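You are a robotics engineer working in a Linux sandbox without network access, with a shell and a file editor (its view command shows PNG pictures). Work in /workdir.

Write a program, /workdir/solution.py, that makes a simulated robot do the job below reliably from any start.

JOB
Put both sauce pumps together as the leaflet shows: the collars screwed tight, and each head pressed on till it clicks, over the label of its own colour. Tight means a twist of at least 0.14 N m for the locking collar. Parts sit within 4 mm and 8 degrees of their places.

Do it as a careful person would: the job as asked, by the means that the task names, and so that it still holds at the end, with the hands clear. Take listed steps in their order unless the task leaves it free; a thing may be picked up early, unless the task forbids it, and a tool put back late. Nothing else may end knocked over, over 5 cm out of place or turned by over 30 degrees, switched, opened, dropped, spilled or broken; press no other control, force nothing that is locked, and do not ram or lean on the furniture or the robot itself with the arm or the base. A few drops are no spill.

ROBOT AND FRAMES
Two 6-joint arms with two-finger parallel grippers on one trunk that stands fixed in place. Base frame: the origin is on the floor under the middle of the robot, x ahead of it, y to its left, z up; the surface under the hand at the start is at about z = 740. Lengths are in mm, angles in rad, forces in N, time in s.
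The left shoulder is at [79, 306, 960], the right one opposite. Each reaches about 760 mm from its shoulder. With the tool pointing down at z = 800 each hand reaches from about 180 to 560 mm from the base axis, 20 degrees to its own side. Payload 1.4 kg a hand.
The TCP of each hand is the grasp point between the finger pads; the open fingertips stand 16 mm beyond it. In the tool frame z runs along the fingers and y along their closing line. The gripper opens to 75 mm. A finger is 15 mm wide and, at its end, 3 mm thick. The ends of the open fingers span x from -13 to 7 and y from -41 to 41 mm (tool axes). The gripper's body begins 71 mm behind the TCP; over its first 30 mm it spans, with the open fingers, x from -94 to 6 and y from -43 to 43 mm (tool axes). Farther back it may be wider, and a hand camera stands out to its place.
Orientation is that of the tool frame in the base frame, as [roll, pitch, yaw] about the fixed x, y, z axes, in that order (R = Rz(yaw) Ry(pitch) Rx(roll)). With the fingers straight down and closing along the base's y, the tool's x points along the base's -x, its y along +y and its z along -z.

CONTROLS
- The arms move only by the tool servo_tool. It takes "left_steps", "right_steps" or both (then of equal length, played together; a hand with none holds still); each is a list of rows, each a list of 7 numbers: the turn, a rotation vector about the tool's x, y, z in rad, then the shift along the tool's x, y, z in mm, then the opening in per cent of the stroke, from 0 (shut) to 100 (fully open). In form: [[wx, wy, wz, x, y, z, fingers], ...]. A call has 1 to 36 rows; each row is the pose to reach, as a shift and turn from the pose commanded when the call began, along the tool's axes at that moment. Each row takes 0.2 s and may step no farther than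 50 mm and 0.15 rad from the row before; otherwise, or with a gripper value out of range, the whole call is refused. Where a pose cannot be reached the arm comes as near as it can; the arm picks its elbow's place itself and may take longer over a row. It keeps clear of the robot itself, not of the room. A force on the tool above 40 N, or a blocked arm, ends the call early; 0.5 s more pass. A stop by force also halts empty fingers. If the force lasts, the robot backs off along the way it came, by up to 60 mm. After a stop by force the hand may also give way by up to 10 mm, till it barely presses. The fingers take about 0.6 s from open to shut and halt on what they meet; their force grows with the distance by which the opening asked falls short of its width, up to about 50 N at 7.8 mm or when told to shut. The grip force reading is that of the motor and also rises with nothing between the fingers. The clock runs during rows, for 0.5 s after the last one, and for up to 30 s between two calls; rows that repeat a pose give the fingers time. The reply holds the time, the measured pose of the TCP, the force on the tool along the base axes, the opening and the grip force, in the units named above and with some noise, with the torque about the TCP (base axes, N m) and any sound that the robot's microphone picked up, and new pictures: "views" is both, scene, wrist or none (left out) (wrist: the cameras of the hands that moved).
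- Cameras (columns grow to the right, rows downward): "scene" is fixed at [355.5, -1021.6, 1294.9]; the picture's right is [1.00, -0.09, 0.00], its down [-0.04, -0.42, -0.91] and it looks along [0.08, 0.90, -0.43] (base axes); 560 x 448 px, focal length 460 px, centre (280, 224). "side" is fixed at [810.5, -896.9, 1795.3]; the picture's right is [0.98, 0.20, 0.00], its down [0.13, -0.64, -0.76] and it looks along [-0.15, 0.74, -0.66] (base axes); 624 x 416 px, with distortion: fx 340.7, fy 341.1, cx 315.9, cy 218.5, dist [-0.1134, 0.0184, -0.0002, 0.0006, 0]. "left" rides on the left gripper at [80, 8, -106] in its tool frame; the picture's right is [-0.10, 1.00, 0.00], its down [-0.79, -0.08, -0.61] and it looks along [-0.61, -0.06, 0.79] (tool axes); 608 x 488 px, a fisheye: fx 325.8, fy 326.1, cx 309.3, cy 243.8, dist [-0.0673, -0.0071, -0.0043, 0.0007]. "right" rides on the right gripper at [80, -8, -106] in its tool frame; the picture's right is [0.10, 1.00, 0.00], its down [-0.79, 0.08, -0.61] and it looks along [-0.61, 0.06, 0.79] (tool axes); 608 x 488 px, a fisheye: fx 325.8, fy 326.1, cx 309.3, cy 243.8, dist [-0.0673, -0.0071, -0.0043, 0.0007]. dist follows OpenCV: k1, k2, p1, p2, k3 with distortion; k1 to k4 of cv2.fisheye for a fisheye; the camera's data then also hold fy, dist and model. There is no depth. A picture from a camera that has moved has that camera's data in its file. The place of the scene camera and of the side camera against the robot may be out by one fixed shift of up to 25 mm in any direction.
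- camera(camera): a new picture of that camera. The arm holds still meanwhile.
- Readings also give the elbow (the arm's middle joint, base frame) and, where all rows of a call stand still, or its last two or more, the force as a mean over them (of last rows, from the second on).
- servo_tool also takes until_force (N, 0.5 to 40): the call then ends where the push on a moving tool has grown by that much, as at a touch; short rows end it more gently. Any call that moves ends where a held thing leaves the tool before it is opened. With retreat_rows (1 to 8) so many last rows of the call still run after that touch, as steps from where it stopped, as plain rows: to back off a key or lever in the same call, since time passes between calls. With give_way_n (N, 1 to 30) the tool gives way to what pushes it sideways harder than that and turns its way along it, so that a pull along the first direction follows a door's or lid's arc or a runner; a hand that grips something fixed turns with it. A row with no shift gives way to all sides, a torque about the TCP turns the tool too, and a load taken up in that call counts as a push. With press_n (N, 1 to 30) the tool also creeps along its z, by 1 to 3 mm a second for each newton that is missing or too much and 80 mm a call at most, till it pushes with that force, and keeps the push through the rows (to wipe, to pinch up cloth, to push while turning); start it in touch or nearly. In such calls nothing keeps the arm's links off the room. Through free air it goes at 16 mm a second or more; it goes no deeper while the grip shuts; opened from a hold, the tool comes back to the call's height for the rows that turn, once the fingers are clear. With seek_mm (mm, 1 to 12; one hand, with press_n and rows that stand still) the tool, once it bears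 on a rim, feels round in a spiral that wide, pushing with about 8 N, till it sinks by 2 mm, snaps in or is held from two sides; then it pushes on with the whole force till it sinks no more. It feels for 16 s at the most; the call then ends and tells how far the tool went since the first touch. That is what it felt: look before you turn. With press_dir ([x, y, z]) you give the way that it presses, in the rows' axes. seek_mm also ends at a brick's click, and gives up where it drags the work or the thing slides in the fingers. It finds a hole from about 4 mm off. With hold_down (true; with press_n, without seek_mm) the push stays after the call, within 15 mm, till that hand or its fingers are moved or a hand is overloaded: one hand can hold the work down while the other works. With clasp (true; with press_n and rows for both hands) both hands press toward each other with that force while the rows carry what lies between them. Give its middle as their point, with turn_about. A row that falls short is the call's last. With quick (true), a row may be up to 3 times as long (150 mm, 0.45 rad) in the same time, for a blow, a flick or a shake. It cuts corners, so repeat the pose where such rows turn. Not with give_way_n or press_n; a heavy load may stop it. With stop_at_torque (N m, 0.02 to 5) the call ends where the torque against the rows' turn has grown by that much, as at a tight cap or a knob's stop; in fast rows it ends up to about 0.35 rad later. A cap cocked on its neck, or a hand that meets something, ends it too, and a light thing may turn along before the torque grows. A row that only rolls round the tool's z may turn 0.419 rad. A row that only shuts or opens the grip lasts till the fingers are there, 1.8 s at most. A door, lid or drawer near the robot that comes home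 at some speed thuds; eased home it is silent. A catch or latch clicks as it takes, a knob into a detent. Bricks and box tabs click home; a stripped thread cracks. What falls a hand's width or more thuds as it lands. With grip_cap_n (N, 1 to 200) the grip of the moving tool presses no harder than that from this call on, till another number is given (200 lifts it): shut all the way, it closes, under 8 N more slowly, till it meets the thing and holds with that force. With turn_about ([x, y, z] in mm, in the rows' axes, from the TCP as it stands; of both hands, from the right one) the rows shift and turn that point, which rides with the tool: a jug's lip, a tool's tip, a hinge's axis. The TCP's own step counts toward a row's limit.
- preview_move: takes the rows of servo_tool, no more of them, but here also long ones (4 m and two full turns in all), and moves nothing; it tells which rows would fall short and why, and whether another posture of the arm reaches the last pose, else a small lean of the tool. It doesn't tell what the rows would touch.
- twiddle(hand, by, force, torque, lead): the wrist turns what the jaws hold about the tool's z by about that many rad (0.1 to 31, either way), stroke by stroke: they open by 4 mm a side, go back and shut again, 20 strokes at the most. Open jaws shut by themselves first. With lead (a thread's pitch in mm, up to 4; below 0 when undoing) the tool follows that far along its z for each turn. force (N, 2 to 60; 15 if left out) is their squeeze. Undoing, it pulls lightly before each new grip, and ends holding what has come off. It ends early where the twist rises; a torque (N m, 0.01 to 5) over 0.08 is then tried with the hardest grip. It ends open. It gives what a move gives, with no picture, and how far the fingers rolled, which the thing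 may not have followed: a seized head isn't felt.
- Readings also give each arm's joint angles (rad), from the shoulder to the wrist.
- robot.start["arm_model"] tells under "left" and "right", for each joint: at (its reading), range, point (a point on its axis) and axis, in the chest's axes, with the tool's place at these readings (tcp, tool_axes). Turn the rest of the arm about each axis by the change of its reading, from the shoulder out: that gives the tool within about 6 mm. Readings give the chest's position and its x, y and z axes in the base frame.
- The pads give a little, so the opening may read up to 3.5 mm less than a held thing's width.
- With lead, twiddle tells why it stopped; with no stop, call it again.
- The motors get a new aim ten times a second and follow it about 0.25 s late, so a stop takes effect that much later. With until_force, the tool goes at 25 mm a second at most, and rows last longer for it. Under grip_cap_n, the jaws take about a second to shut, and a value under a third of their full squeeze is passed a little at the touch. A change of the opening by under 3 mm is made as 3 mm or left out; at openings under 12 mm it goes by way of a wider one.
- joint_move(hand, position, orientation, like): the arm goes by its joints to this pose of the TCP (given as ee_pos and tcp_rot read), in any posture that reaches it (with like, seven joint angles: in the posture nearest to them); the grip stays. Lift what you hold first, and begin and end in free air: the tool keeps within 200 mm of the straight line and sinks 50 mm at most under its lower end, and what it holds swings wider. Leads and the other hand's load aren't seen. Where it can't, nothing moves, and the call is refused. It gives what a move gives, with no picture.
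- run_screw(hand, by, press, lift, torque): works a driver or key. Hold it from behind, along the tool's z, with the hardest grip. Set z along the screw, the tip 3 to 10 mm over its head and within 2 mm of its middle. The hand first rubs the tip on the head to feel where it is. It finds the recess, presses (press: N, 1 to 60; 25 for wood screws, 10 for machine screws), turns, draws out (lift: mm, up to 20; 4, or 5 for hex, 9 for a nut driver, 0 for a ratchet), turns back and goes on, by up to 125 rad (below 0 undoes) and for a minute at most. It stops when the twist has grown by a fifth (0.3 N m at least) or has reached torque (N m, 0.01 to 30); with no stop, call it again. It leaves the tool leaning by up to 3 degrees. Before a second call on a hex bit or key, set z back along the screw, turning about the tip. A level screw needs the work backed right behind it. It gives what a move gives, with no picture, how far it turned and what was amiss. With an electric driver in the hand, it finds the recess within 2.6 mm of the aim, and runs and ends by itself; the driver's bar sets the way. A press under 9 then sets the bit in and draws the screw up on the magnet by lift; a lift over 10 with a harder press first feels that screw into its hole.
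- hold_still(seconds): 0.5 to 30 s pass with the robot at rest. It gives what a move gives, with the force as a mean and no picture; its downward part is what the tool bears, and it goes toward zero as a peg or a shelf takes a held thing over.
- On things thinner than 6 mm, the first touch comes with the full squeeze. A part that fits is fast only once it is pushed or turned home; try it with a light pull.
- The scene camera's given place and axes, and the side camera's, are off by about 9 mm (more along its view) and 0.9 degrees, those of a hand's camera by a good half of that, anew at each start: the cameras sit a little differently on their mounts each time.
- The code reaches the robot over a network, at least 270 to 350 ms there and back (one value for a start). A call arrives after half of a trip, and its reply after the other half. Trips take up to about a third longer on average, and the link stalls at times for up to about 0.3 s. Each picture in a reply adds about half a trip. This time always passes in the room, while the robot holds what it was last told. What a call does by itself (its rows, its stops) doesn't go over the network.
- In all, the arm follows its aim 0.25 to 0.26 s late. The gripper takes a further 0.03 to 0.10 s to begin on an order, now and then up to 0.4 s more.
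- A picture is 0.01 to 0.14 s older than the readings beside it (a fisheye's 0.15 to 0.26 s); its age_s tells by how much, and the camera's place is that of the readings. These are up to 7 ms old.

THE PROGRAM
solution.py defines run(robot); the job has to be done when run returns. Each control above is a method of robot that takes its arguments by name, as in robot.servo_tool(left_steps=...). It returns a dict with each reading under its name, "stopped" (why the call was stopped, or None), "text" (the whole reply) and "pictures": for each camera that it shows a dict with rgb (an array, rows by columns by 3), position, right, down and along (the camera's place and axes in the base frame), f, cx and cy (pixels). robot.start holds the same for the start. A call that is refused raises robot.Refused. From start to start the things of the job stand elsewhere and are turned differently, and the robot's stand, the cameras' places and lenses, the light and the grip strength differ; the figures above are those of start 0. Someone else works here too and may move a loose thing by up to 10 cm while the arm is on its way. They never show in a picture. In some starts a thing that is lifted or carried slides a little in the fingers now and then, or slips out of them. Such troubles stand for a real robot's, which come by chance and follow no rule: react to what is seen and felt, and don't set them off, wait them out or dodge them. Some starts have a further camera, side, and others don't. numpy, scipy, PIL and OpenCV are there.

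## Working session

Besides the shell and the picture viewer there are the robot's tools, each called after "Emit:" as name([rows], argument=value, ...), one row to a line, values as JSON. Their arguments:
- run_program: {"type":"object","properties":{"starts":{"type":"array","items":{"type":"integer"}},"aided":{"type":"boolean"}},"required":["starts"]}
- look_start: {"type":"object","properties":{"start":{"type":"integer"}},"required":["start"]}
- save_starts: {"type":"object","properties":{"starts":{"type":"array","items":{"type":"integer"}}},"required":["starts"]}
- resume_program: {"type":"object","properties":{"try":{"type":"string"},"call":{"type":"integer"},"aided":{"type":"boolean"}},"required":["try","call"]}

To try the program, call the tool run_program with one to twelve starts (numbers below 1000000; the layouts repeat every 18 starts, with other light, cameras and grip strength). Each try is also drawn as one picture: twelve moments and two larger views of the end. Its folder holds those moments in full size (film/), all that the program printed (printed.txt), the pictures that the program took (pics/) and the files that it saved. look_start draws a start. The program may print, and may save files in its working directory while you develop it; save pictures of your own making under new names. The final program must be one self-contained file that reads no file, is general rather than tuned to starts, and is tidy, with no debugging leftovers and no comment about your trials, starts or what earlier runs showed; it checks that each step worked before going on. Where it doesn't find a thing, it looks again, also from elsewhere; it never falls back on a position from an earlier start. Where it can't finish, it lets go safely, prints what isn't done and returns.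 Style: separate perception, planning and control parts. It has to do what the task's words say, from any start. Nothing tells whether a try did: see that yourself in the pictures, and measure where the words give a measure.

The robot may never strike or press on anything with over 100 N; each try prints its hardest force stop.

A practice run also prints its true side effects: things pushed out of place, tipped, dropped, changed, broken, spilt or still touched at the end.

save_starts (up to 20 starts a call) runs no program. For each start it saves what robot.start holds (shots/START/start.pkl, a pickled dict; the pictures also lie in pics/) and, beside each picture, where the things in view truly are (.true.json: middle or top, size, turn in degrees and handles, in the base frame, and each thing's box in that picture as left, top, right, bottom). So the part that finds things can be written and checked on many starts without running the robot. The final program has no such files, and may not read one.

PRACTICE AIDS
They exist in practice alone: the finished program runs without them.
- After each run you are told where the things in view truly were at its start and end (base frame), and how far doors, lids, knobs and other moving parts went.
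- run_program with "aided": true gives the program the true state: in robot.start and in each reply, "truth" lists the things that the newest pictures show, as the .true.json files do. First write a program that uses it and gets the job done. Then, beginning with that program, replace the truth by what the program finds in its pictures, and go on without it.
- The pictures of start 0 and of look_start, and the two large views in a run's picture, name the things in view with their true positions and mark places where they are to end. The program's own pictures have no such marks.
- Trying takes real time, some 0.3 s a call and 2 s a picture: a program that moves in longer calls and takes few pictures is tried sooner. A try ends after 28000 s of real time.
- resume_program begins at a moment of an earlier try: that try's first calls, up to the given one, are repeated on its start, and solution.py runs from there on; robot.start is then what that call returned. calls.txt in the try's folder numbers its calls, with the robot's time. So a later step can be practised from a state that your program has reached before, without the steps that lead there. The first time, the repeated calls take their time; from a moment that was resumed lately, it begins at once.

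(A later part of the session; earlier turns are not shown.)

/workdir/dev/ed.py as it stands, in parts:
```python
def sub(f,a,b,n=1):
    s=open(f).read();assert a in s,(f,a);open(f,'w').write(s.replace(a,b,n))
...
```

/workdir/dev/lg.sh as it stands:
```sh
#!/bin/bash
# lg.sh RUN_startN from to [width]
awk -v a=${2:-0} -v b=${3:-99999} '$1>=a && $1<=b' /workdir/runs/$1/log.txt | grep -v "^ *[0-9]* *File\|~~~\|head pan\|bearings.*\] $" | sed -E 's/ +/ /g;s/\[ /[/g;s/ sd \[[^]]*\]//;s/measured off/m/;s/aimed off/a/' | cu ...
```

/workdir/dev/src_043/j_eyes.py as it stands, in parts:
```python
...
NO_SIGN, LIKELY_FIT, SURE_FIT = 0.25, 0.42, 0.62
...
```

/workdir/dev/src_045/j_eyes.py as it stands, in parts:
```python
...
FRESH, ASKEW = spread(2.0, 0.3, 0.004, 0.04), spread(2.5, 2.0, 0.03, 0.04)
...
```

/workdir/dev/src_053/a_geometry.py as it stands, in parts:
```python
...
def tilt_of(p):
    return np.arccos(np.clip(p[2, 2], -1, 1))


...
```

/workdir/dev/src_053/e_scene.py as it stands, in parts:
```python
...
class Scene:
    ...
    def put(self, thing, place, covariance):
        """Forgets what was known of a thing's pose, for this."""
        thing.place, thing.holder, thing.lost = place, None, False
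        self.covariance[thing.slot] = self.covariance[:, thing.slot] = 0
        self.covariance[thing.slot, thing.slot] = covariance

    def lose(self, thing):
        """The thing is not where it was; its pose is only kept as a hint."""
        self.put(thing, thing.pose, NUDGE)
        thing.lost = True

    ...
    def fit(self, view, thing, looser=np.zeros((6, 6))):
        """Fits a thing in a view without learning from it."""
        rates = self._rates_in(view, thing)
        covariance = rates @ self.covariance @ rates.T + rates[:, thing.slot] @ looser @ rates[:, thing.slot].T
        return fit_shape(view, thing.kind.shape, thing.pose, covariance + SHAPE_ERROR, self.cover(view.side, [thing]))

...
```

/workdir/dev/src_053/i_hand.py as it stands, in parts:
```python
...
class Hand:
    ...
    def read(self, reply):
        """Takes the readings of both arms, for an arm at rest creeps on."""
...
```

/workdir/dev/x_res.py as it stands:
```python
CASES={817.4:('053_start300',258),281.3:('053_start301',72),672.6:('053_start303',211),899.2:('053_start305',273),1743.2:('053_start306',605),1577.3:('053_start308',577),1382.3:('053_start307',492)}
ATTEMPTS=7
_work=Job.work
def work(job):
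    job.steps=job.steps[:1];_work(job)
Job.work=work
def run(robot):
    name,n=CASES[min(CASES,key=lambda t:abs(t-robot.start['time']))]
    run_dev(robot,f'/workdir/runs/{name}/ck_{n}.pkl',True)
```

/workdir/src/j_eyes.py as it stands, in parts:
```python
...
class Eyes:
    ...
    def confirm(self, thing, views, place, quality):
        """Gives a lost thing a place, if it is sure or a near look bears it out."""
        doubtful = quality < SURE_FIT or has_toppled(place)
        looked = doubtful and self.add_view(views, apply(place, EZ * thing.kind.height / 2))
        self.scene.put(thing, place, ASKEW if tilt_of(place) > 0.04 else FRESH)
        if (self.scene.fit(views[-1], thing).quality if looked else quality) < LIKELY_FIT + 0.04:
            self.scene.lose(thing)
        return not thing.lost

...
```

```bash
cd /workdir && ls runs | tail -5 && dev/lg.sh 056_start303 211 640 200 | grep -v "look \|SHIFTED" | head -120
```

```text
053_start307
053_start308
054_start0
055_start301
056_start303
 225 finds toppl lid 4 views [448 294 750]/t177:0.42
 225 finds find_ lid 4 views [448 294 750]/t177:0.37
 225 finds toppl piston 4 views [433 348 789]/t15:0.71
 225 finds find_ piston 4 views [433 348 789]/t15:0.66 [465 330 788]/t0:0.16
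 238 finds toppl lid 10 views [443 291 756]/t169:0.38
 238 finds find_ lid 10 views [443 291 756]/t169:0.33
 263 finds toppl lid 20 views [332 -359 753]/t4:0.28 [355 -554 748]/t176:0.00
 263 finds find_ lid 20 views [344 -549 750]/t0:0.38 [330 -360 754]/t0:0.33
 265 confirm lid [344. -549. 750.] 0.38 False
 268 confirm lid [330. -360. 754.] 0.33 False
 295 finds toppl lid 32 views [425 -516 749]/t176:0.34 [331 -357 754]/t0:0.20
 295 finds find_ lid 32 views [468 -514 750]/t0:0.43 [331 -357 754]/t0:0.21
 297 confirm lid [468. -514. 750.] 0.43 False
 297 >>> Snag: the lid was not found
 297 at run_dev > recover > find_again > search
 297 truth sta [335 7 765] y-167 t0 jar [384 20 798] y-167 t0 lid [435 291 754] y160 t180 bar [525 344 799] y-97 t0 spr [476 277 774] y-96 t0 pis [426 347 789] y-85 t15 jar [284 -6 798] y13 t0 lid [33
 297 CHECKPOINT snag rss 255 t 1052.5 wall 887 cpu 60
 297 CHECKPOINT fitting the yellow pump's lid rss 255 t 1052.5 wall 887 cpu 60
 297 >>> Snag: no grip takes the lid to its place
 297 at do > fetch > plan_move
 297 truth sta [335 7 765] y-167 t0 jar [384 20 798] y-167 t0 lid [435 291 754] y160 t180 bar [525 344 799] y-97 t0 spr [476 277 774] y-96 t0 pis [426 347 789] y-85 t15 jar [284 -6 798] y13 t0 lid [33
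 297 CHECKPOINT snag rss 255 t 1052.5 wall 888 cpu 61
 308 finds toppl lid 4 views [370 -657 750]/t0:0.17 [441 -675 750]/t180:0.00 [515 -560 750]/t180:0.00
 308 finds find_ lid 4 views [370 -657 750]/t0:0.20 [488 -632 750]/t0:0.00 [441 -675 750]/t180:-0.05
 317 finds toppl lid 8 views [486 -505 757]/t15:0.32
 317 finds find_ lid 8 views [443 -519 750]/t0:0.36 [476 -508 750]/t0:0.33
 343 finds toppl lid 18 views [473 -504 750]/t175:0.28 [360 -355 754]/t180:0.00
 343 finds find_ lid 18 views [445 -517 748]/t5:0.32 [360 -355 754]/t180:-0.05
 372 finds toppl lid 28 views [360 -361 754]/t180:0.00
 372 finds find_ lid 28 views [356 -358 754]/t0:0.40
 375 confirm lid [356. -358. 754.] 0.40 False
 375 >>> Snag: the lid was not found
 375 at recover > find_again > search
 375 truth sta [335 7 765] y-167 t0 jar [384 20 798] y-167 t0 lid [435 291 754] y160 t180 bar [525 344 799] y-97 t0 spr [476 277 774] y-96 t0 pis [426 347 789] y-85 t15 jar [284 -6 798] y13 t0 lid [33
 375 CHECKPOINT snag rss 255 t 1390.3 wall 1191 cpu 103
 386 finds toppl lid 5 views [328 -353 754]/t180:0.00
 386 finds find_ lid 5 views [339 -362 754]/t0:0.33 [476 -516 750]/t0:0.33 [391 -531 750]/t0:0.29
 394 finds toppl lid 9 views [451 -516 751]/t163:0.31 [327 -351 754]/t180:0.00
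 394 finds find_ lid 9 views [407 -529 750]/t0:0.32 [327 -351 754]/t180:-0.05
 419 finds toppl lid 19 views [442 292 754]/t179:0.59 [442 -519 753]/t6:0.31 [327 -352 754]/t180:0.00
 419 finds find_ lid 19 views [442 292 754]/t179:0.54 [437 276 754]/t0:0.38 [442 -515 750]/t0:0.38
 421 confirm lid [442. 292. 754.] 0.54 True
 421 finds find_ collar 20 views [382 291 752]/t0:0.81 [509 -265 752]/t0:0.42
 422 TAKE piston left at [438. 358. 746.] tilt 15 pitch 0 cost 0.6 h 60
 429 gripped 10.9 22.0 place [-0.8 0. 76.8] F [0.4 0.7 5.1] M [-0.05 0.03 0.02]
 431 SET DOWN [321. 193. 740.] tilt 0
 435 lowered (0, 2) off [51.2 270.8 -85.1] rot [178.4 -13.4 -1.8] F [0.5 -0.8 5.2] M [0. -0.03 0.02]
 439 now sta [335 7 765] y-167 t0 jar [384 20 798] y-167 t0 lid [435 291 754] y160 t180 bar [525 344 799] y-97 t0 spr [476 277 774] y-96 t0 pis [315 192 784] y-166 t0 jar [284 -6 798] y13 t0 lid [338 
 439 TAKE spring left at [484. 277. 743.] tilt 0 pitch -0 cost 0.5 h 44
 441 >>> Snag: the lid is not where it was
 441 at do > fetch > pick_up > take > reach_for > inspect
 441 truth sta [335 7 765] y-167 t0 jar [384 20 798] y-167 t0 lid [435 291 754] y160 t180 bar [525 344 799] y-97 t0 spr [476 277 774] y-96 t0 pis [315 192 784] y-166 t0 jar [284 -6 798] y13 t0 lid [33
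 441 CHECKPOINT snag rss 255 t 1648.4 wall 1459 cpu 151
 455 finds toppl lid 5 views [442 292 754]/t179:0.52
 455 finds find_ lid 5 views [442 292 754]/t179:0.47
 457 confirm lid [442. 292. 754.] 0.47 True
 458 TAKE spring left at [483. 277. 743.] tilt 0 pitch -0 cost 0.5 h 44
 465 gripped 17.1 12.9 place [-1.4 0. 59.6] F [0.1 -0.4 4.9] M [0.02 0. 0.03]
 467 SET DOWN [371. 143. 740.] tilt 0
 471 lowered (0, 2) off [50.7 272.3 -86.2] rot [178.3 -12.4 2.2] F [0.7 0.7 6.4] M [-0.05 -0.04 -0.02]
 475 now sta [335 7 765] y-167 t0 jar [384 20 798] y-167 t0 lid [435 291 754] y160 t180 bar [525 344 799] y-97 t0 spr [363 142 770] y-51 t0 pis [315 192 784] y-166 t0 jar [284 -6 798] y13 t0 lid [338 
 475 TAKE lid left at [442. 292. 765.] tilt 179 pitch -20 cost 9.0 h 16
 482 gripped 53.2 22.1 place [1.1 -0. 12.3] F [-1.9 1. 3.6] M [-0.06 0. -0.02]
 484 SET DOWN [546. 118. 761.] tilt 180
 489 lowered (0, 2) off [153.2 98.7 -91. ] rot [-106.5 145. 0.6] F [-2.2 2. 5.2] M [-0.11 -0.02 0. ]
 493 now sta [335 7 765] y-167 t0 jar [384 20 798] y-167 t0 lid [536 118 750] y60 t180 bar [525 344 799] y-97 t0 spr [363 142 770] y-51 t0 pis [315 192 784] y-166 t0 jar [284 -6 798] y13 t0 lid [338 -
 493 TAKE lid left at [544. 118. 761.] tilt 180 pitch -45 cost 5.8 h 3
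 500 gripped 57.4 22.6 place [-27.8 -0. 25.2] F [-1.6 0.7 2.4] M [0.02 0.04 -0.03]
 502 SET DOWN [490. 45. 779.] tilt 72
 509 lowered (0, 2) off [97.6 24.6 -73.5] rot [72.1 -1.7 -24. ] F [-3.1 -0.2 3.2] M [-0.06 0.08 -0.03]
 513 now sta [335 7 765] y-167 t0 jar [384 20 798] y-167 t0 lid [488 70 750] y165 t0 bar [525 344 799] y-97 t0 spr [363 142 770] y-51 t0 pis [315 192 784] y-166 t0 jar [284 -6 798] y13 t0 lid [338 -34
 513 TAKE lid left at [495. 70. 740.] tilt 0 pitch -0 cost 2.0 h 8
 525 gripped 57.4 22.8 place [-1.1 0. 23.9] F [0.3 -0.8 -0.2] M [0.02 0.02 -0.01]
 529 ! servo_tool stopped in row 5 (left hand): the held thing left the tool; the commanded pose is now the measured one ['stopped in row 5 (left hand): the held thing left the tool; the commanded pos
 529 >>> Snag: a part slipped out of the left hand
 529 at do > bring > travel > follow > play > notice_drops
 529 truth sta [335 7 765] y-167 t0 jar [384 20 798] y-167 t0 lid [489 70 773] y165 t0 bar [525 344 799] y-97 t0 spr [363 142 770] y-51 t0 pis [315 192 784] y-166 t0 jar [284 -6 798] y13 t0 lid [338 -
 529 CHECKPOINT snag rss 255 t 1924.5 wall 1766 cpu 183
 547 finds toppl lid 5 views [358 196 753]/t172:0.64 [399 164 750]/t0:0.20
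 547 finds find_ lid 5 views [358 196 753]/t172:0.59 [390 18 857]/t1:0.37 [396 11 852]/t3:0.24
 550 confirm lid [358. 196. 753.] 0.59 True
 550 finds toppl piston 6 views [399 137 783]/t4:0.12 [398 336 762]/t110:0.08
 550 finds find_ piston 6 views [399 137 783]/t4:0.13 [358 265 788]/t0:0.12 [438 358 788]/t0:0.05
 550 finds toppl spring 6 views [418 148 749]/t89:0.81 [482 255 749]/t95:0.33 [393 242 774]/t14:0.29
 550 finds find_ spring 6 views [418 148 749]/t89:0.76 [385 253 774]/t0:0.32 [485 276 774]/t0:0.29
 558 finds toppl piston 9 views [333 330 752]/t92:0.72 [185 3 780]/t5:0.13 [436 338 788]/t23:0.05
 558 finds find_ piston 9 views [333 330 752]/t92:0.67 [179 6 784]/t0:0.11 [439 358 788]/t0:0.05
 562 TAKE lid left at [360. 195. 763.] tilt 172 pitch -40 cost 11.0 h 3
 569 gripped 57.4 21.9 place [-29.7 -0. 23.5] F [-0.3 1.3 3.6] M [-0.19 0. 0.01]
 571 SET DOWN [321. 119. 779.] tilt 72
 578 lowered (0, 2) off [-67.3 97.9 -71.6] rot [70.7 7.5 -10.9] F [-1.6 -0.3 3.5] M [0.01 0.15 -0.03]
 582 now sta [335 7 765] y-167 t0 jar [384 20 798] y-167 t0 lid [317 144 750] y-180 t0 bar [525 344 799] y-97 t0 spr [411 147 749] y-72 t90 pis [326 328 752] y81 t94 jar [284 -6 798] y13 t0 lid [338 -
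 582 TAKE lid left at [324. 146. 740.] tilt 0 pitch 20 cost 1.1 h 8
 594 gripped 57.1 22.2 place [4.3 0. 25.8] F [-0.2 -0.2 0.5] M [-0.04 0. 0.01]
 601 m [-4.5 0.2 7.9] rot [0.2 1.1 -0.3] q 0.71 st 0.3 | lid [381 20 869] y-167 t1 jar [384 20 798] y-167 t0
 604 a [0.6 -0.1 5.7] rot [-0.4 -0.5 0.4] at mouth [-0.41 0.84]
 606 m [0.2 -0.1 5.7] rot [-0.1 -0.4 0.2] q 0.68 st 0.3 | lid [385 20 867] y-166 t1 jar [384 20 798] y-167 t0
 608 a [1.3 -1.3 7.1] rot [-0.6 -0.9 0.1] at mouth [0.02 -0.15]
 609 dipped off [-0.2 -0. -2.9] rot [0.3 0.1 0.1] at mouth [0.34 -0.53] F [-0.3 0. 2.1] M [0.03 0.02 0.01]
 611 m [-0.5 0.3 -3.4] rot [0.3 -0.3 -0.3] q 0.71 st 0.2 | lid [385 20 858] y-167 t1 jar [385 20 798] y-167 t0
 612 lowered (0, 6) off [-0.5 0.6 -6.9] rot [0.4 -0. -0.3] F [-1.1 -0.2 8.9] M [0.1 -0.05 -0.04]
 614 m [-0.4 -0. -6.4] rot [-0.3 -0.1 -0.4] q 0.77 st 0.1 | lid [385 20 855] y-167 t0 jar [385 20 798] y-167 t0
 619 m [-0.6 0.1 -6.5] rot [-0.4 -0.2 -0.4] q 0.81 st 0.1 | lid [385 20 855] y-167 t0 jar [385 20 798] y-167 t0
 620 >>> Done: fitting the yellow pump's lid
 621 >>> Both pumps are together.
 621 CHECKPOINT end rss 255 t 2276.1 wall 2148 cpu 252
```

```bash
cd /workdir && cat src/e_scene.py | sed -n 1,200p
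```

```text
# ======================================================================
# Perception: one Kalman filter over the arms' errors and the things' poses
# ======================================================================

SIDES = ("left", "right")
# The read joints, how hard each is driven (-1 to 1), and the fingers' opening.
Stance = namedtuple("Stance", "joints drive opening")
# An arm's errors: its joints' offsets, play and sag, the twists of its base and camera, and a rest that drifts.
OFFSET, PLAY, SAG, BASE, MOUNT, REST = (slice(k, k + 6) for k in range(0, 36, 6))
USUAL_ERRORS = np.r_[np.zeros(6), -0.0036, -0.0014, -0.0008, -0.0019, -0.0023, -0.0014, 0, 0, 0, 0.008, 0.018, 0,
                     np.zeros(18)]
ERROR_SPREAD = np.r_[0.012, 0.014, 0.017, 0.05, 0.035, 0.045, np.full(6, 0.0008), 0, 0.001, 0.001, 0.008, 0.01, 0,
                     8, 8, 9, 0.02, 0.022, 0, 4.5, 4, 5, 0.006, 0.006, 0.006, 1.1, 1.1, 1.1, 0.004, 0.004, 0.004]
SHAPE_ERROR = np.diag(np.square([0.12, 0.12, 0.12, 0.002, 0.002, 0.002]))
SCALE_ERROR = 0.009
NO_SIGN, GOOD_FIT, LIKELY_FIT, SURE_FIT = 0.25, 0.33, 0.42, 0.62


def spread(level, vertical, tilt, yaw):
    """The covariance of a twist."""
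    return np.diag(np.square([level, level, vertical, tilt, tilt, yaw]))


NUDGE = spread(2.5, 0.1, 0.002, 0.04)
ASTRAY = spread(4, 4, 0.014, 0.014)


class Arm:
    """Where an arm's hand and camera truly are, from its readings and the errors learnt so far."""

    def __init__(self, side, start, slot):
        self.side, self.slot = side, slot
        self.kinematics = Kinematics(start["arm_model"][side], np.array(start["chest position"]))
        self.errors = USUAL_ERRORS.copy()
        self.lens = View(start["pictures"][side], side, None)
        self.mount = inverse(read_tool(start, side)) @ self.lens.camera
        self.stance = Stance(self.kinematics.solve(read_tool(start, side)), np.zeros(6), start[side + "_grip_width"])
        self.abode = self.stance.joints
        self.barred = []
        self.refresh()

    def refresh(self):
        joints, drive, _ = self.stance
        self.load = self.kinematics.gravity(joints)
        self.bias = self.errors[OFFSET] + self.errors[SAG] * self.load
        self.footing = nudged(pose(self.kinematics.base), self.errors[BASE]) @ pose(-self.kinematics.base)
        tool, points, axes = self.kinematics.forward(joints + self.bias + self.errors[PLAY] * drive)
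        self.points, self.axes = apply(self.footing, points), axes @ self.footing[:3, :3].T
        self.tool = nudged(self.footing @ tool, self.errors[REST])
        self.eye = nudged(self.mount, self.errors[MOUNT])

    def joint_rates(self):
        """The twist about the base frame's origin for a turn of each joint."""
        return np.vstack([np.cross(self.points, self.axes).T, self.axes.T])

    def rates(self, of_camera):
        """The twist of the tool or the camera about the base frame's origin for each of the errors."""
        joints = self.joint_rates()
        mount = about(-apply(self.tool, self.eye[:3, 3])) @ block_diag(*[self.tool[:3, :3]] * 2)
        return np.hstack([joints, joints * self.stance.drive, joints * self.load, about(-self.points[0]),
                          mount * of_camera, about(-self.tool[:3, 3])])

    def joints_for(self, tools):
        return self.kinematics.solve(inverse(self.footing) @ tools) - self.bias

    def tool_at(self, joints):
        return self.footing @ self.kinematics.tool(joints + self.bias)

    def hand_bulk(self, tool, opening):
        return gripper_bulk(tool, opening) + Bulk([(CAMERA_STALK, tool), (CAMERA_BODY, tool @ self.eye)])

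    def links_at(self, joints):
        _, points, axes = self.kinematics.forward(joints + self.bias)
        return link_bulk(apply(self.footing, points), axes)

    def bulk(self):
        return self.hand_bulk(self.tool, self.stance.opening) + self.links_at(self.stance.joints)


def read_tool(reply, side):
    roll, pitch, yaw = reply[side + "_tcp_rot"]
    return pose(reply[side + "_ee_pos"], rotation(EZ * yaw) @ rotation(EY * pitch) @ rotation(EX * roll))


class Thing:
    """A thing on the table; while an arm holds it, its place is counted in that tool's frame."""

    def __init__(self, kind, place, slot):
        self.kind, self.place, self.slot = kind, place, slot
        self.holder = None
        self.lost = self.fitted = False

    @property
    def pose(self):
        return self.holder.tool @ self.place if self.holder else self.place

    @property
    def middle(self):
        return apply(self.pose, EZ * self.kind.height / 2)

    def bulk(self):
        return self.kind.shape.bulk(self.pose)

    def give(self, *amounts):
        """The covariance of the held thing's twist, if it gives by such amounts (tool axes) between the pads."""
        root = about(self.place[:3, 3] - PAD) * amounts
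        return root @ root.T

    def slack(self):
        """How the thing may have moved unnoticed."""
        return self.give(2.5, 0.2, 2.5, 0.005, 0.06, 0.02) if self.holder else NUDGE


class Scene:
    """All that is known of the arms and the things, with the covariance of it."""

    def __init__(self, start):
        size = len(ERROR_SPREAD)
        self.arms = {side: Arm(side, start, slice(k * size, (k + 1) * size)) for k, side in enumerate(SIDES)}
        self.covariance = np.diag(np.tile(ERROR_SPREAD, 2) ** 2)
        self.things = []
        self.clutter = Bulk()

    def stances(self):
        return {side: arm.stance for side, arm in self.arms.items()}

    def take_stances(self, stances):
        """Takes new readings. An arm's rest of error wanders a little with each move, and fades as it goes elsewhere."""
        for side, stance in stances.items():
            arm = self.arms[side]
            rest = np.arange(len(self.covariance))[arm.slot][REST]
            away = np.linalg.norm(stance.joints - arm.abode)
            if away > 0.2:
                kept, arm.abode = np.exp(-away / 0.7), stance.joints
                arm.errors[REST] *= kept
                self.covariance[rest] *= kept
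                self.covariance[:, rest] *= kept
                wander = 1 - kept ** 2
            else:
                wander = np.linalg.norm(stance.joints - arm.stance.joints) + 0.004 * np.abs(stance.drive - arm.stance.drive).sum()
            self.covariance[rest, rest] += wander * ERROR_SPREAD[REST] ** 2
            arm.stance = stance
            arm.refresh()

    def unsettle(self, arm, share):
        """Allows that an arm's rest of error has changed by a share of its usual size."""
        self.covariance[arm.slot, arm.slot][REST, REST] += np.diag((share * ERROR_SPREAD[REST]) ** 2)

    def add(self, kind, place, covariance):
        thing = Thing(kind, place, slice(len(self.covariance), len(self.covariance) + 6))
        self.covariance = block_diag(self.covariance, covariance)
        self.things.append(thing)
        return thing

    def put(self, thing, place, covariance):
        """Forgets what was known of a thing's pose, for this."""
        thing.place, thing.holder, thing.lost = place, None, False
        self.covariance[thing.slot] = self.covariance[:, thing.slot] = 0
        self.covariance[thing.slot, thing.slot] = covariance

    def lose(self, thing):
        """The thing is not where it was; its pose is only kept as a hint."""
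        self.put(thing, thing.pose, NUDGE)
        thing.lost = True

    def loosen(self, thing, covariance):
        self.covariance[thing.slot, thing.slot] += covariance

    def jostle(self, things, pivot, covariance):
        """Allows that some things have moved together, by a twist about a pivot."""
        rates = np.zeros((len(self.covariance), 6))
        for thing in things:
            rates[thing.slot] = about(thing.pose[:3, 3] - pivot)
        self.covariance += rates @ covariance @ rates.T

    def hand_over(self, thing, holder):
        """From now on the thing rides with an arm's tool or, with None, stays where it is."""
        place, rates = thing.pose, self._rates(thing)
        if holder:
            rates[:, holder.slot] -= holder.rates(False)
        rates = about(place[:3, 3]) @ rates
        if holder:
            rates, place = block_diag(*[holder.tool[:3, :3].T] * 2) @ rates, inverse(holder.tool) @ place
        change = np.eye(len(self.covariance))
        change[thing.slot] = rates
        self.covariance = change @ self.covariance @ change.T
        thing.place, thing.holder = place, holder

    def _rates(self, thing):
        """A thing's twist about the base frame's origin for each number of the filter's state."""
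        rates = np.zeros((6, len(self.covariance)))
        rates[:, thing.slot] = about(-thing.pose[:3, 3])
        if thing.holder:
            rates[:, thing.slot] = rates[:, thing.slot] @ block_diag(*[thing.holder.tool[:3, :3]] * 2)
            rates[:, thing.holder.slot] = thing.holder.rates(False)
        return rates

    def _absorb(self, rates, information, evidence):
```

```bash
cd /workdir && sed -n 12,184p src/f_finder.py
```

```text
def lying(kind, height, slope=0.0, roll=0.0):
    """How a part rests on its side, with the middle of its foot so high and its axis rising by a slope."""
    return pose((-kind.height / 2, 0, height), rotation(EY * (np.pi / 2 - slope)) @ rotation(EZ * roll))


def upside_down(kind):
    return pose(EZ * kind.height, rotation(EY * np.pi))


TOPPLED = {JAR: [lying(JAR, 43, 0, np.pi / 2), lying(JAR, 29)], LID: [upside_down(LID)], BARREL: [lying(BARREL, 13, 0.062)],
           SPRING: [lying(SPRING, 8.8)], PISTON: [lying(PISTON, 11.1, -0.066)], COLLAR: [lying(COLLAR, 18.9)]}


def propped(kind, place, slope):
    """The pose of a lying part with one end raised to such a slope."""
    tipped = swing(np.cross(place[:3, 2], EZ), apply(place, EZ * kind.height / 2), slope) @ place
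    return shifted(tipped, EZ * 0.4 * kind.height * abs(slope))


def turned_round(places, count=24):
    """Each of some places, turned about its own axis in so many even steps."""
    return np.array([place @ upright(0, 0, 0, 2 * np.pi * k / count) for place in places for k in range(count)]).reshape(-1, 4, 4)


def has_toppled(place):
    return tilt_of(place) > 0.2


def worth_of_sight(sight):
    """How much a camera tells of a point, from the vector to it: more from near and from above."""
    distance = np.linalg.norm(sight, axis=-1)
    return np.clip(sight[..., 2] / distance * 5 - 2.3, 0, 1) * np.minimum(1, 300 / distance) ** 2


def sight_of(views, points):
    """How well some views together show each point."""
    return sum((view.in_frame(view.project(points), 40) * ~view.cover.hides(view.camera[:3, 3], points, 10)
                * worth_of_sight(view.camera[:3, 3] - points) for view in views), np.zeros(len(points)))


class FloorPlan:
    """Views laid onto level planes, where a thing's level edges show in their true size and place."""

    def __init__(self, views, area=WORK_AREA, cell=1.5, limit=FAR_AWAY):
        self.views, self.cell, self.low, self.limit = views, cell, area[0], limit
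        self.size = np.ceil((area[1] - area[0]) / cell / 8).astype(int) * 8
        self.clear = [self._clear_pixels(view) for view in views]

    @staticmethod
    def _clear_pixels(view):
        """Where the picture shows more than the robot's own gripper, at every fourth pixel."""
        pixels = np.dstack(np.meshgrid(*(np.arange(0.0, size, 4) for size in view.size)))
        eye = view.camera[:3, 3]
        hidden = view.cover.hides(eye, eye + 260 * view.rays(pixels.reshape(-1, 2)), 4).reshape(pixels.shape[:2])
        return (view.in_frame(pixels) & ~hidden).astype(np.float32)

    def place_of(self, rows, columns):
        return self.low + self.cell * np.stack([columns, rows], -1)

    def layers(self, z):
        """For each view: the window of the plan that it shows at that height, its pixels there, and their weight."""
        columns, rows = np.meshgrid(*(np.arange(3.5, size, 8) for size in self.size))
        points = np.dstack([self.place_of(rows, columns), np.full(rows.shape, z)])
        within = points @ self.limit[:3] + self.limit[3] < 0
        for view, clear in zip(self.views, self.clear):
            pixels = view.project(points)
            weight = within * view.in_frame(pixels) * worth_of_sight(view.camera[:3, 3] - points)
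            if weight.any():
                coarse = ndimage.find_objects((weight > 0).astype(int))[0]
                pixels, weight = (cv2.resize(a[coarse].astype(np.float32), None, fx=8, fy=8) for a in (pixels, weight))
                window = tuple(slice(8 * part.start, 8 * part.stop) for part in coarse)
                yield view, window, pixels, cv2.erode(weight * interpolate(clear, pixels / 4), np.ones((7, 7)))

    def edges(self, z, cue, border):
        """For each way of the normal, a map of the edges on which the views agree, with a blank border."""
        total = np.zeros((*self.size[::-1], 16), np.float32)
        weights = np.full(self.size[::-1], 0.25, np.float32)
        for view, window, pixels, weight in self.layers(z):
            total[window] += spread_out(oriented_edges(view.sample(pixels), cue)) * weight[..., None]
            weights[window] += weight
        total /= weights[..., None]
        return np.pad(total.astype(np.uint8).transpose(2, 0, 1), ((0, 0), (border, border), (border, border)))

    def likely_places(self, kind, rest, count):
        """The poses at which a thing that rests in this way matches the plan best."""
        points, outs, cues = level_edges(kind.shape, rest)
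        sorts = list(zip(np.round(points[:, 2] / 4) * 4 + TABLE + TRAY_FLOOR / 2, cues))
        folds = kind.folds if rest[2, 2] ** 2 > 0.99 else 1
        radius = np.linalg.norm(points[:, :2], axis=1).max() / self.cell
        maps = {sort: self.edges(*sort, int(radius) + 2) for sort in set(sorts) if sorts.count(sort) > 2}
        best, best_yaws = np.zeros(self.size[::-1], np.uint16), np.zeros(self.size[::-1])
        for yaw in np.arange(0, 2 * np.pi / folds, max(2.5 / radius, 0.05)) if folds else [0]:
            turn, score = rotation(EZ * yaw).T, np.zeros_like(best)
            cells = np.rint((points @ turn)[:, :2] / self.cell).astype(int) + int(radius) + 2
            for sort, (column, row), way in zip(sorts, cells, way_of(outs @ turn)):
                if sort in maps:
                    score += maps[sort][way, row:row + self.size[1], column:column + self.size[0]]
            best_yaws[score > best] = yaw
            best = np.maximum(best, score)
        rows, columns = np.nonzero((best == ndimage.maximum_filter(best, int(16 / self.cell))) & (best > 0))
        order = np.argsort(best[rows, columns])[::-1][:count]
        return [upright(*self.place_of(row, column), TABLE + TRAY_FLOOR / 2, best_yaws[row, column]) @ rest
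                for row, column in zip(rows[order], columns[order])]

    def cloth(self):
        """The heap of dull red cloth on the table, as slabs where all views show its colour."""
        pieces = []
        for z in TABLE + np.arange(12.5, 165, 25):
            votes, weights = (np.zeros(self.size[::-1], np.float32) for _ in range(2))
            for view, window, pixels, weight in self.layers(z):
                red, green, blue, _ = np.moveaxis(view.sample(pixels), -1, 0)
                votes[window] += weight * ((red - green > 0.2) & (green - blue < 0.2))
                weights[window] += weight
            filled = cv2.morphologyEx((votes > 0.8 * weights + 0.05).astype(np.uint8), cv2.MORPH_CLOSE, np.ones((3, 3)))
            filled = cv2.morphologyEx(filled, cv2.MORPH_OPEN, np.ones((int(42 / self.cell) | 1,) * 2))
            filled = cv2.erode(filled, np.ones((int(10 / self.cell) | 1,) * 2))
            tile = int(70 / self.cell)
            for row, column in itertools.product(*(range(0, size, tile) for size in filled.shape)):
                cells = np.argwhere(filled[row:row + tile, column:column + tile])
                if len(cells) > 4 * tile:
                    corners = self.place_of(*(cv2.convexHull(cells.astype(np.int32))[:, 0] + (row, column)).T)
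                    pieces.append((Solid([(*c, z + dz) for c in corners for dz in (-12.5, 12.5)], 12.0), np.eye(4)))
        return Bulk(pieces)


def level_edges(shape, rest, count=90):
    """Points, ways out and cues of the level edges that a resting thing shows from above."""
    found = []
    for k in range(8):
        eye = apply(inverse(rest), 400 * EZ + 200 * rotation(EZ * (k + 0.5) * np.pi / 4)[0])
        rows = shape.seen_from(eye)
        rows = rows[~shape.bulk(np.eye(4)).hides(eye, rows[:, :3], -0.4)]
        points, tangents, outs = apply(rest, rows[:, :3]), rows[:, 3:6] @ rest[:3, :3].T, rows[:, 6:9] @ rest[:3, :3].T
        across = np.cross(tangents, EZ)
        across *= np.where((across * outs).sum(1) < 0, -1, 1)[:, None]
        found.append(np.c_[points, across, rows[:, 9]][np.abs(tangents[:, 2]) < 0.25])
    found = np.vstack(found)
    found = found[np.random.default_rng(0).permutation(len(found))[:count]]
    return found[:, :3], found[:, 3:6], found[:, 6].astype(int)


def nearest_views(views, kind, place, cover):
    """The views nearest to a place that would show a thing's middle there, or its top."""
    middle, top = points = apply(place, np.outer((0.5, 1), EZ * kind.height))
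    cover = cover.apart_from(top, 0)
    views = [view for view in views if view.in_frame(view.project(middle), 25)
             and not (view.cover + cover).hides(view.camera[:3, 3], points, 0).all()]
    return sorted(views, key=lambda view: np.linalg.norm(view.camera[:3, 3] - middle))[:4]


def weigh(views, kind, place, cover, doubt=8.0):
    """Fits a likely place in the nearest views together; gives the pose and how well it fits."""
    views = nearest_views(views, kind, place, cover)
    for covariance in (spread(2.5, 2.5, 0.01, 0.06), spread(0.6, 0.6, 0.003, 0.01), spread(0.3, 0.3, 0.002, 0.005)):
        fits = [fit_shape(view, kind.shape, place, covariance, view.cover + cover) for view in views] + [NO_FIT]
        information = sum(fit.information for fit in fits) + np.linalg.inv(covariance)
        place = nudged(place, np.linalg.solve(information, sum(fit.evidence for fit in fits)))
    return place, joint_quality(fits, doubt)


def home_in(views, kind, place, pivot, cover):
    """Like weigh, for a part that may be tipped and rolled any way about a point so far along its axis."""
    lever, roll = about(-pivot * place[:3, 2]), np.r_[0, 0, 0, 0.3 * place[:3, 2]]
    covariance = lever @ spread(3, 6, 0.13, 0.1) @ lever.T + np.outer(roll, roll)
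    for view in nearest_views(views, kind, place, cover) * 2:
        fit = fit_shape(view, kind.shape, place, covariance, view.cover + cover)
        if fit.quality > GOOD_FIT:
            damping = np.linalg.inv(np.eye(6) + fit.information @ spread(1.5, 1.5, 0.02, 0.02))
            covariance = np.linalg.inv(np.linalg.inv(covariance) + damping @ fit.information)
            place = nudged(place, covariance @ damping @ fit.evidence)
    return weigh(views, kind, place, cover, 20.0)
```

```bash
cd /workdir && python - <<'E'
exec(open('dev/ed.py').read())
sub('src/j_eyes.py','''        self.scene.put(thing, place, ASKEW if tilt_of(place) > 0.04 else FRESH)
        if (self.scene.fit(views[-1], thing).quality if looked else quality) < LIKELY_FIT + 0.04:
            self.scene.lose(thing)
''','''        hint = thing.pose
        self.scene.put(thing, place, ASKEW if tilt_of(place) > 0.04 else FRESH)
        if (self.scene.fit(views[-1], thing).quality if looked else quality) < LIKELY_FIT + 0.04:
            self.scene.put(thing, hint, FRESH)
            self.scene.lose(thing)
''')
E
cat dev/ed.py; grep -n "hint" src/j_eyes.py; dev/build.sh dev/x_harness.py dev/x_res.py
```

```text
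def sub(f,a,b,n=1):
    s=open(f).read();assert a in s,(f,a);open(f,'w').write(s.replace(a,b,n))
def between(f,a,b,new):
    s=open(f).read();i=s.index(a);k=s.index(b,i) if b else len(s);open(f,'w').write(s[:i]+new+s[k:])
123:        hint = thing.pose
126:            self.scene.put(thing, hint, FRESH)
3022 solution.py
```

Emit:
resume_program(try="053_start300", call=258, aided=true)

```text
start 300: the program ran to its end; ended at 1230 s after 145 calls; force stops 0; side effects: none; picture: runs/057_start300/film.png
truly, at the start (base frame, mm): sauce pump stand middle [353.0, 135.0, 765.0], turned 100.0 degrees; sauce jar middle [470.0, 588.0, 796.0], turned -84.0 degrees; jar lid middle [321.0, 571.0, 754.0], turned -84.0 degrees; pump barrel middle [494.0, 508.0, 799.0], turned -84.0 degrees; pump spring middle [463.0, 431.0, 774.0], turned -84.0 degrees; pump piston middle [400.0, 498.0, 788.0], turned -84.0 degrees; sauce jar middle [468.0, -248.0, 796.0], turned -41.0 degrees; jar lid middle [335.0, -228.0, 754.0], turned -14.0 degrees; pump barrel middle [502.0, -164.0, 799.0], turned -88.0 degrees; pump spring middle [460.0, -92.0, 774.0], turned -88.0 degrees; pump piston middle [407.0, -166.0, 788.0], turned -88.0 degrees; locking collar middle [373.0, 426.0, 752.0], turned 6.0 degrees; yellow pump head middle [294.0, -152.0, 758.0], turned -88.0 degrees; locking collar middle [370.0, -99.0, 752.0], turned 2.0 degrees; red pump head middle [290.0, 467.0, 758.0], turned -84.0 degrees; red staff t-shirt middle [438.0, -487.0, 784.0], its own corners (two of the hem, then the upper outer ends) [[429.0, -393.0, 744.0], [457.0, -497.0, 742.0], [308.0, -406.0, 752.0], [497.0, -417.0, 741.0]], the middle of its top edge [405.0, -598.0, 745.0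], 12% lying open
truly, at the end (base frame, mm): sauce pump stand middle [353.0, 135.0, 765.0], turned 100.0 degrees; sauce jar middle [343.0, 186.0, 798.0], turned -80.0 degrees; jar lid middle [343.0, 186.0, 856.0], turned 100.0 degrees; pump barrel middle [494.0, 508.0, 799.0], turned -84.0 degrees; pump spring middle [463.0, 431.0, 774.0], turned -84.0 degrees; pump piston middle [400.0, 498.0, 788.0], turned -83.0 degrees; sauce jar middle [361.0, 82.0, 798.0], turned -80.0 degrees; jar lid middle [361.0, 82.0, 856.0], turned -79.0 degrees; pump barrel middle [502.0, -164.0, 799.0], turned -88.0 degrees; pump spring middle [460.0, -92.0, 774.0], turned -88.0 degrees; pump piston middle [407.0, -166.0, 788.0], turned -88.0 degrees; locking collar middle [296.0, 310.0, 748.0], turned 6.0 degrees; yellow pump head middle [294.0, -152.0, 758.0], turned -88.0 degrees; locking collar middle [370.0, -99.0, 752.0], turned 2.0 degrees; red pump head middle [269.0, 467.0, 759.0], turned -79.0 degrees; red staff t-shirt middle [438.0, -487.0, 784.0], its own corners (two of the hem, then the upper outer ends) [[429.0, -393.0, 744.0], [457.0, -497.0, 742.0], [308.0, -406.0, 752.0], [497.0, -417.0, 741.0]], the middle of its top edge [405.0, -598.0, 745.0], 12% lying open
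344 Snag: a part slipped out of the left hand
403 Both pumps are together.
```

```bash
cd /workdir && dev/lg.sh 057_start300 258 640 200 | grep -v "look \|SHIFTED" | head -60
```

```text
 273 finds toppl lid 5 views [302 421 755]/t179:0.52
 273 finds find_ lid 5 views [302 421 755]/t179:0.47
 275 confirm lid [302. 421. 755.] 0.47 True
 275 finds find_ red head 6 views [293 472 758]/t0:0.80
 276 CHECKPOINT fitting the red pump's lid rss 203 t 880.7 wall 731 cpu 12
 276 TAKE collar left at [375. 426. 744.] tilt 0 pitch 0 cost 0.8 h 3
 283 gripped 36.7 29.3 place [-1.5 -0. 17.8] F [-0.1 -0.1 4.8] M [-0.13 -0.02 -0.02]
 285 SET DOWN [297. 310. 740.] tilt 0
 290 lowered (0, 2) off [-40.7 235.5 -86.2] rot [-174. -45.4 4.1] F [-1.3 0.6 6.3] M [-0.14 -0.09 0. ]
 294 now sta [353 135 765] y100 t0 jar [342 186 798] y-80 t0 lid [300 420 754] y-70 t180 bar [494 508 799] y-84 t0 spr [463 431 774] y-84 t0 pis [400 498 788] y-83 t0 jar [361 82 798] y-80 t0 lid [361
 294 TAKE lid left at [302. 420. 765.] tilt 178 pitch -10 cost 10.4 h 16
 302 gripped 48.7 21.6 place [1. 0. 12.4] F [-0.6 0.7 -0.2] M [0.01 0. -0.02]
 304 SET DOWN [522. 160. 761.] tilt 180
 310 lowered (0, 2) off [175.4 -24. -90.8] rot [162.9 -76.2 -1.3] F [-1.8 0.7 7.4] M [0.06 -0.03 -0.03]
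 314 now sta [353 135 765] y100 t0 jar [342 186 798] y-80 t0 lid [518 160 750] y-150 t180 bar [494 508 799] y-84 t0 spr [463 431 774] y-84 t0 pis [400 498 788] y-83 t0 jar [361 82 798] y-80 t0 lid [36
 314 TAKE lid left at [519. 159. 761.] tilt 180 pitch -45 cost 5.4 h 3
 321 gripped 57.6 21.5 place [-27.9 -0. 25.2] F [-0.5 0.3 5. ] M [-0.07 0.08 -0.01]
 323 SET DOWN [472. 186. 779.] tilt 72
 329 lowered (0, 2) off [130.3 2. -73. ] rot [51.7 61.5 -85.1] F [-1.9 0.3 2.3] M [0.04 0.02 -0.07]
 333 now sta [353 135 765] y100 t0 jar [342 186 798] y-80 t0 lid [471 215 750] y1 t0 bar [494 508 799] y-84 t0 spr [463 431 774] y-84 t0 pis [400 498 788] y-83 t0 jar [361 82 798] y-80 t0 lid [361 82 
 333 TAKE lid left at [473. 213. 740.] tilt 0 pitch -0 cost 0.8 h 8
 343 gripped 57.4 23.3 place [-1.2 0. 24.9] F [0.7 -0.4 0.4] M [-0.01 0.03 0.02]
 344 ! servo_tool stopped in row 6 (left hand): the held thing left the tool; the commanded pose is now the measured one ['stopped in row 6 (left hand): the held thing left the tool; the commanded pos
 344 >>> Snag: a part slipped out of the left hand
 344 at do > fetch > pick_up > rise > slide > trace > follow > play > notice_drops
 344 truth sta [353 135 765] y100 t0 jar [342 186 798] y-80 t0 lid [471 215 750] y1 t0 bar [494 508 799] y-84 t0 spr [463 431 774] y-84 t0 pis [400 498 788] y-83 t0 jar [361 82 798] y-80 t0 lid [361 8
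 344 CHECKPOINT snag rss 203 t 1065.7 wall 962 cpu 41
 360 finds find_ lid 5 views [477 212 750]/t0:0.85 [338 185 858]/t2:0.36 [342 186 848]/t1:0.29
 361 TAKE lid left at [477. 212. 740.] tilt 0 pitch 10 cost 0.7 h 8
 368 gripped 57.4 23.1 place [0.8 0. 24.5] F [-0.6 0.3 4.8] M [-0.07 0.12 -0.02]
 375 m [-2.9 1.5 14.3] rot [-0.1 0.3 0.1] q 0.66 st 0.2 | lid [340 187 876] y100 t0 jar [342 186 798] y-80 t0
 376 a [1.9 -2.4 6.4] rot [-0.8 -1.5 -0.3] at mouth [-0.24 -1.49]
 378 m [1.6 -2.4 6.9] rot [-0.7 -1.6 -0.1] q 0.63 st 0.2 | lid [344 183 868] y100 t2 jar [342 186 798] y-80 t0
 380 a [2.3 -1.4 6.8] rot [-0.5 -1.2 0.2] at mouth [0.05 -0.49]
 381 dipped off [0.4 -1.5 -0.5] rot [-0.3 0.2 0.1] at mouth [0.6 -1.54] F [-2.3 0.7 7.1] M [-0.15 -0.22 -0.01]
 383 m [-0. -2.2 -0.4] rot [-0.3 -0.2 -0.2] q 0.64 st 0.2 | lid [343 183 861] y100 t0 jar [343 185 799] y-80 t1
 385 a [1.3 -1.4 5.2] rot [-0.7 -0.8 -0.5] at mouth [-0.48 -0.65]
 387 m [2.3 -0.9 5.8] rot [-0.7 -0.9 -0.3] q 0.65 st 0.3 | lid [345 185 867] y100 t1 jar [343 186 798] y-80 t0
 387 a [2.3 -0.9 5.8] rot [-0.7 -0.9 -0.3] at mouth [0.34 -0.09]
 388 dipped off [-0.5 0.6 -5.1] rot [-0.1 0.9 -0.2] at mouth [1.43 -0.13] F [-1.8 1. 4.8] M [-0.05 -0.09 0.03]
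 390 m [-1.1 -0. -5. ] rot [0.1 1.1 -0.2] q 0.71 st 0.2 | lid [343 186 856] y100 t1 jar [343 186 798] y-80 t0
 391 lowered (0, 6) off [-1.1 0.3 -5.1] rot [-0.2 -0. -0.1] F [4.1 -0.9 4.3] M [0.02 0.06 0.01]
 393 m [-1.3 -0.1 -4.8] rot [-0.1 0.2 -0.1] q 0.76 st 0.2 | lid [343 186 856] y100 t0 jar [343 186 798] y-80 t0
 394 lowered (6, 12) off [-1.5 -0.1 -5.7] rot [0.1 0.3 -0.2] F [-1.4 1.3 14. ] M [-0.07 0.1 -0.02]
 396 m [-1.5 0.1 -5.1] rot [0. 0.4 0. ] q 0.74 st 0.1 | lid [343 186 856] y100 t0 jar [343 186 798] y-80 t0
 401 m [-1.6 0.1 -5.1] rot [0.2 0.4 0.2] q 0.79 st 0.1 | lid [343 186 856] y100 t0 jar [343 186 798] y-80 t0
 402 >>> Done: fitting the red pump's lid
 403 >>> Both pumps are together.
 403 CHECKPOINT end rss 203 t 1229.8 wall 1156 cpu 53
```

Emit:
resume_program(try="053_start305", call=273, aided=true)

```text
start 305: the program ran to its end; ended at 3127 s after 535 calls; force stops 0; side effects: pumps lid chilli was dropped, not set down; pumps lid mustard was dropped, not set down; pumps jar mustard was dropped, not set down; picture: runs/058_start305/film.png
truly, at the start (base frame, mm): sauce pump stand middle [359.0, 62.0, 765.0], turned 54.0 degrees; sauce jar middle [516.0, 472.0, 796.0], turned -94.0 degrees; jar lid middle [367.0, 482.0, 754.0], turned -94.0 degrees; pump barrel middle [526.0, 390.0, 799.0], turned -94.0 degrees; pump spring middle [481.0, 319.0, 774.0], turned -94.0 degrees; pump piston middle [431.0, 396.0, 788.0], turned -94.0 degrees; sauce jar middle [513.0, -335.0, 796.0], turned -147.0 degrees; jar lid middle [358.0, -342.0, 754.0], turned -81.0 degrees; pump barrel middle [391.0, -443.0, 795.0], turned 27.0 degrees; pump spring middle [463.0, -190.0, 774.0], turned -90.0 degrees; pump piston middle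 [408.0, -263.0, 788.0], turned -90.0 degrees; locking collar middle [392.0, 330.0, 752.0], turned -4.0 degrees; yellow pump head middle [296.0, -245.0, 758.0], turned -90.0 degrees; locking collar middle [373.0, -195.0, 752.0], turned 0.0 degrees; red pump head middle [318.0, 385.0, 758.0], turned -94.0 degrees; left sauce pump tray middle [427.0, 408.0, 749.0], turned -94.0 degrees
truly, at the end (base frame, mm): sauce pump stand middle [359.0, 62.0, 765.0], turned 54.0 degrees; sauce jar middle [388.0, 104.0, 798.0], turned -126.0 degrees; jar lid middle [433.0, 352.0, 761.0], turned -115.0 degrees; pump barrel middle [526.0, 390.0, 799.0], turned -94.0 degrees; pump spring middle [481.0, 319.0, 774.0], turned -94.0 degrees; pump piston middle [427.0, 387.0, 789.0], turned -83.0 degrees; sauce jar middle [328.0, 18.0, 798.0], turned 54.0 degrees; jar lid middle [328.0, 18.0, 856.0], turned -126.0 degrees; pump barrel middle [391.0, -443.0, 795.0], turned 27.0 degrees; pump spring middle [463.0, -190.0, 774.0], turned -90.0 degrees; pump piston middle [408.0, -263.0, 788.0], turned -90.0 degrees; locking collar middle [384.0, 322.0, 752.0], turned 6.0 degrees; yellow pump head middle [296.0, -245.0, 758.0], turned -90.0 degrees; locking collar middle [373.0, -195.0, 752.0], turned 0.0 degrees; red pump head middle [318.0, 385.0, 758.0], turned -94.0 degrees; left sauce pump tray middle [427.0, 408.0, 749.0], turned -94.0 degrees
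354 Snag: the lid was not found
354 Snag: no grip takes the lid to its place
430 Snag: the lid was not found
507 Snag: the lid was not found
585 Snag: the lid was not found
662 Snag: the lid was not found
735 Snag: the lid was not found
807 Snag: the lid was not found
807 Giving up: 7 attempts were in vain
808 Not done: fitting the red pump's lid
```

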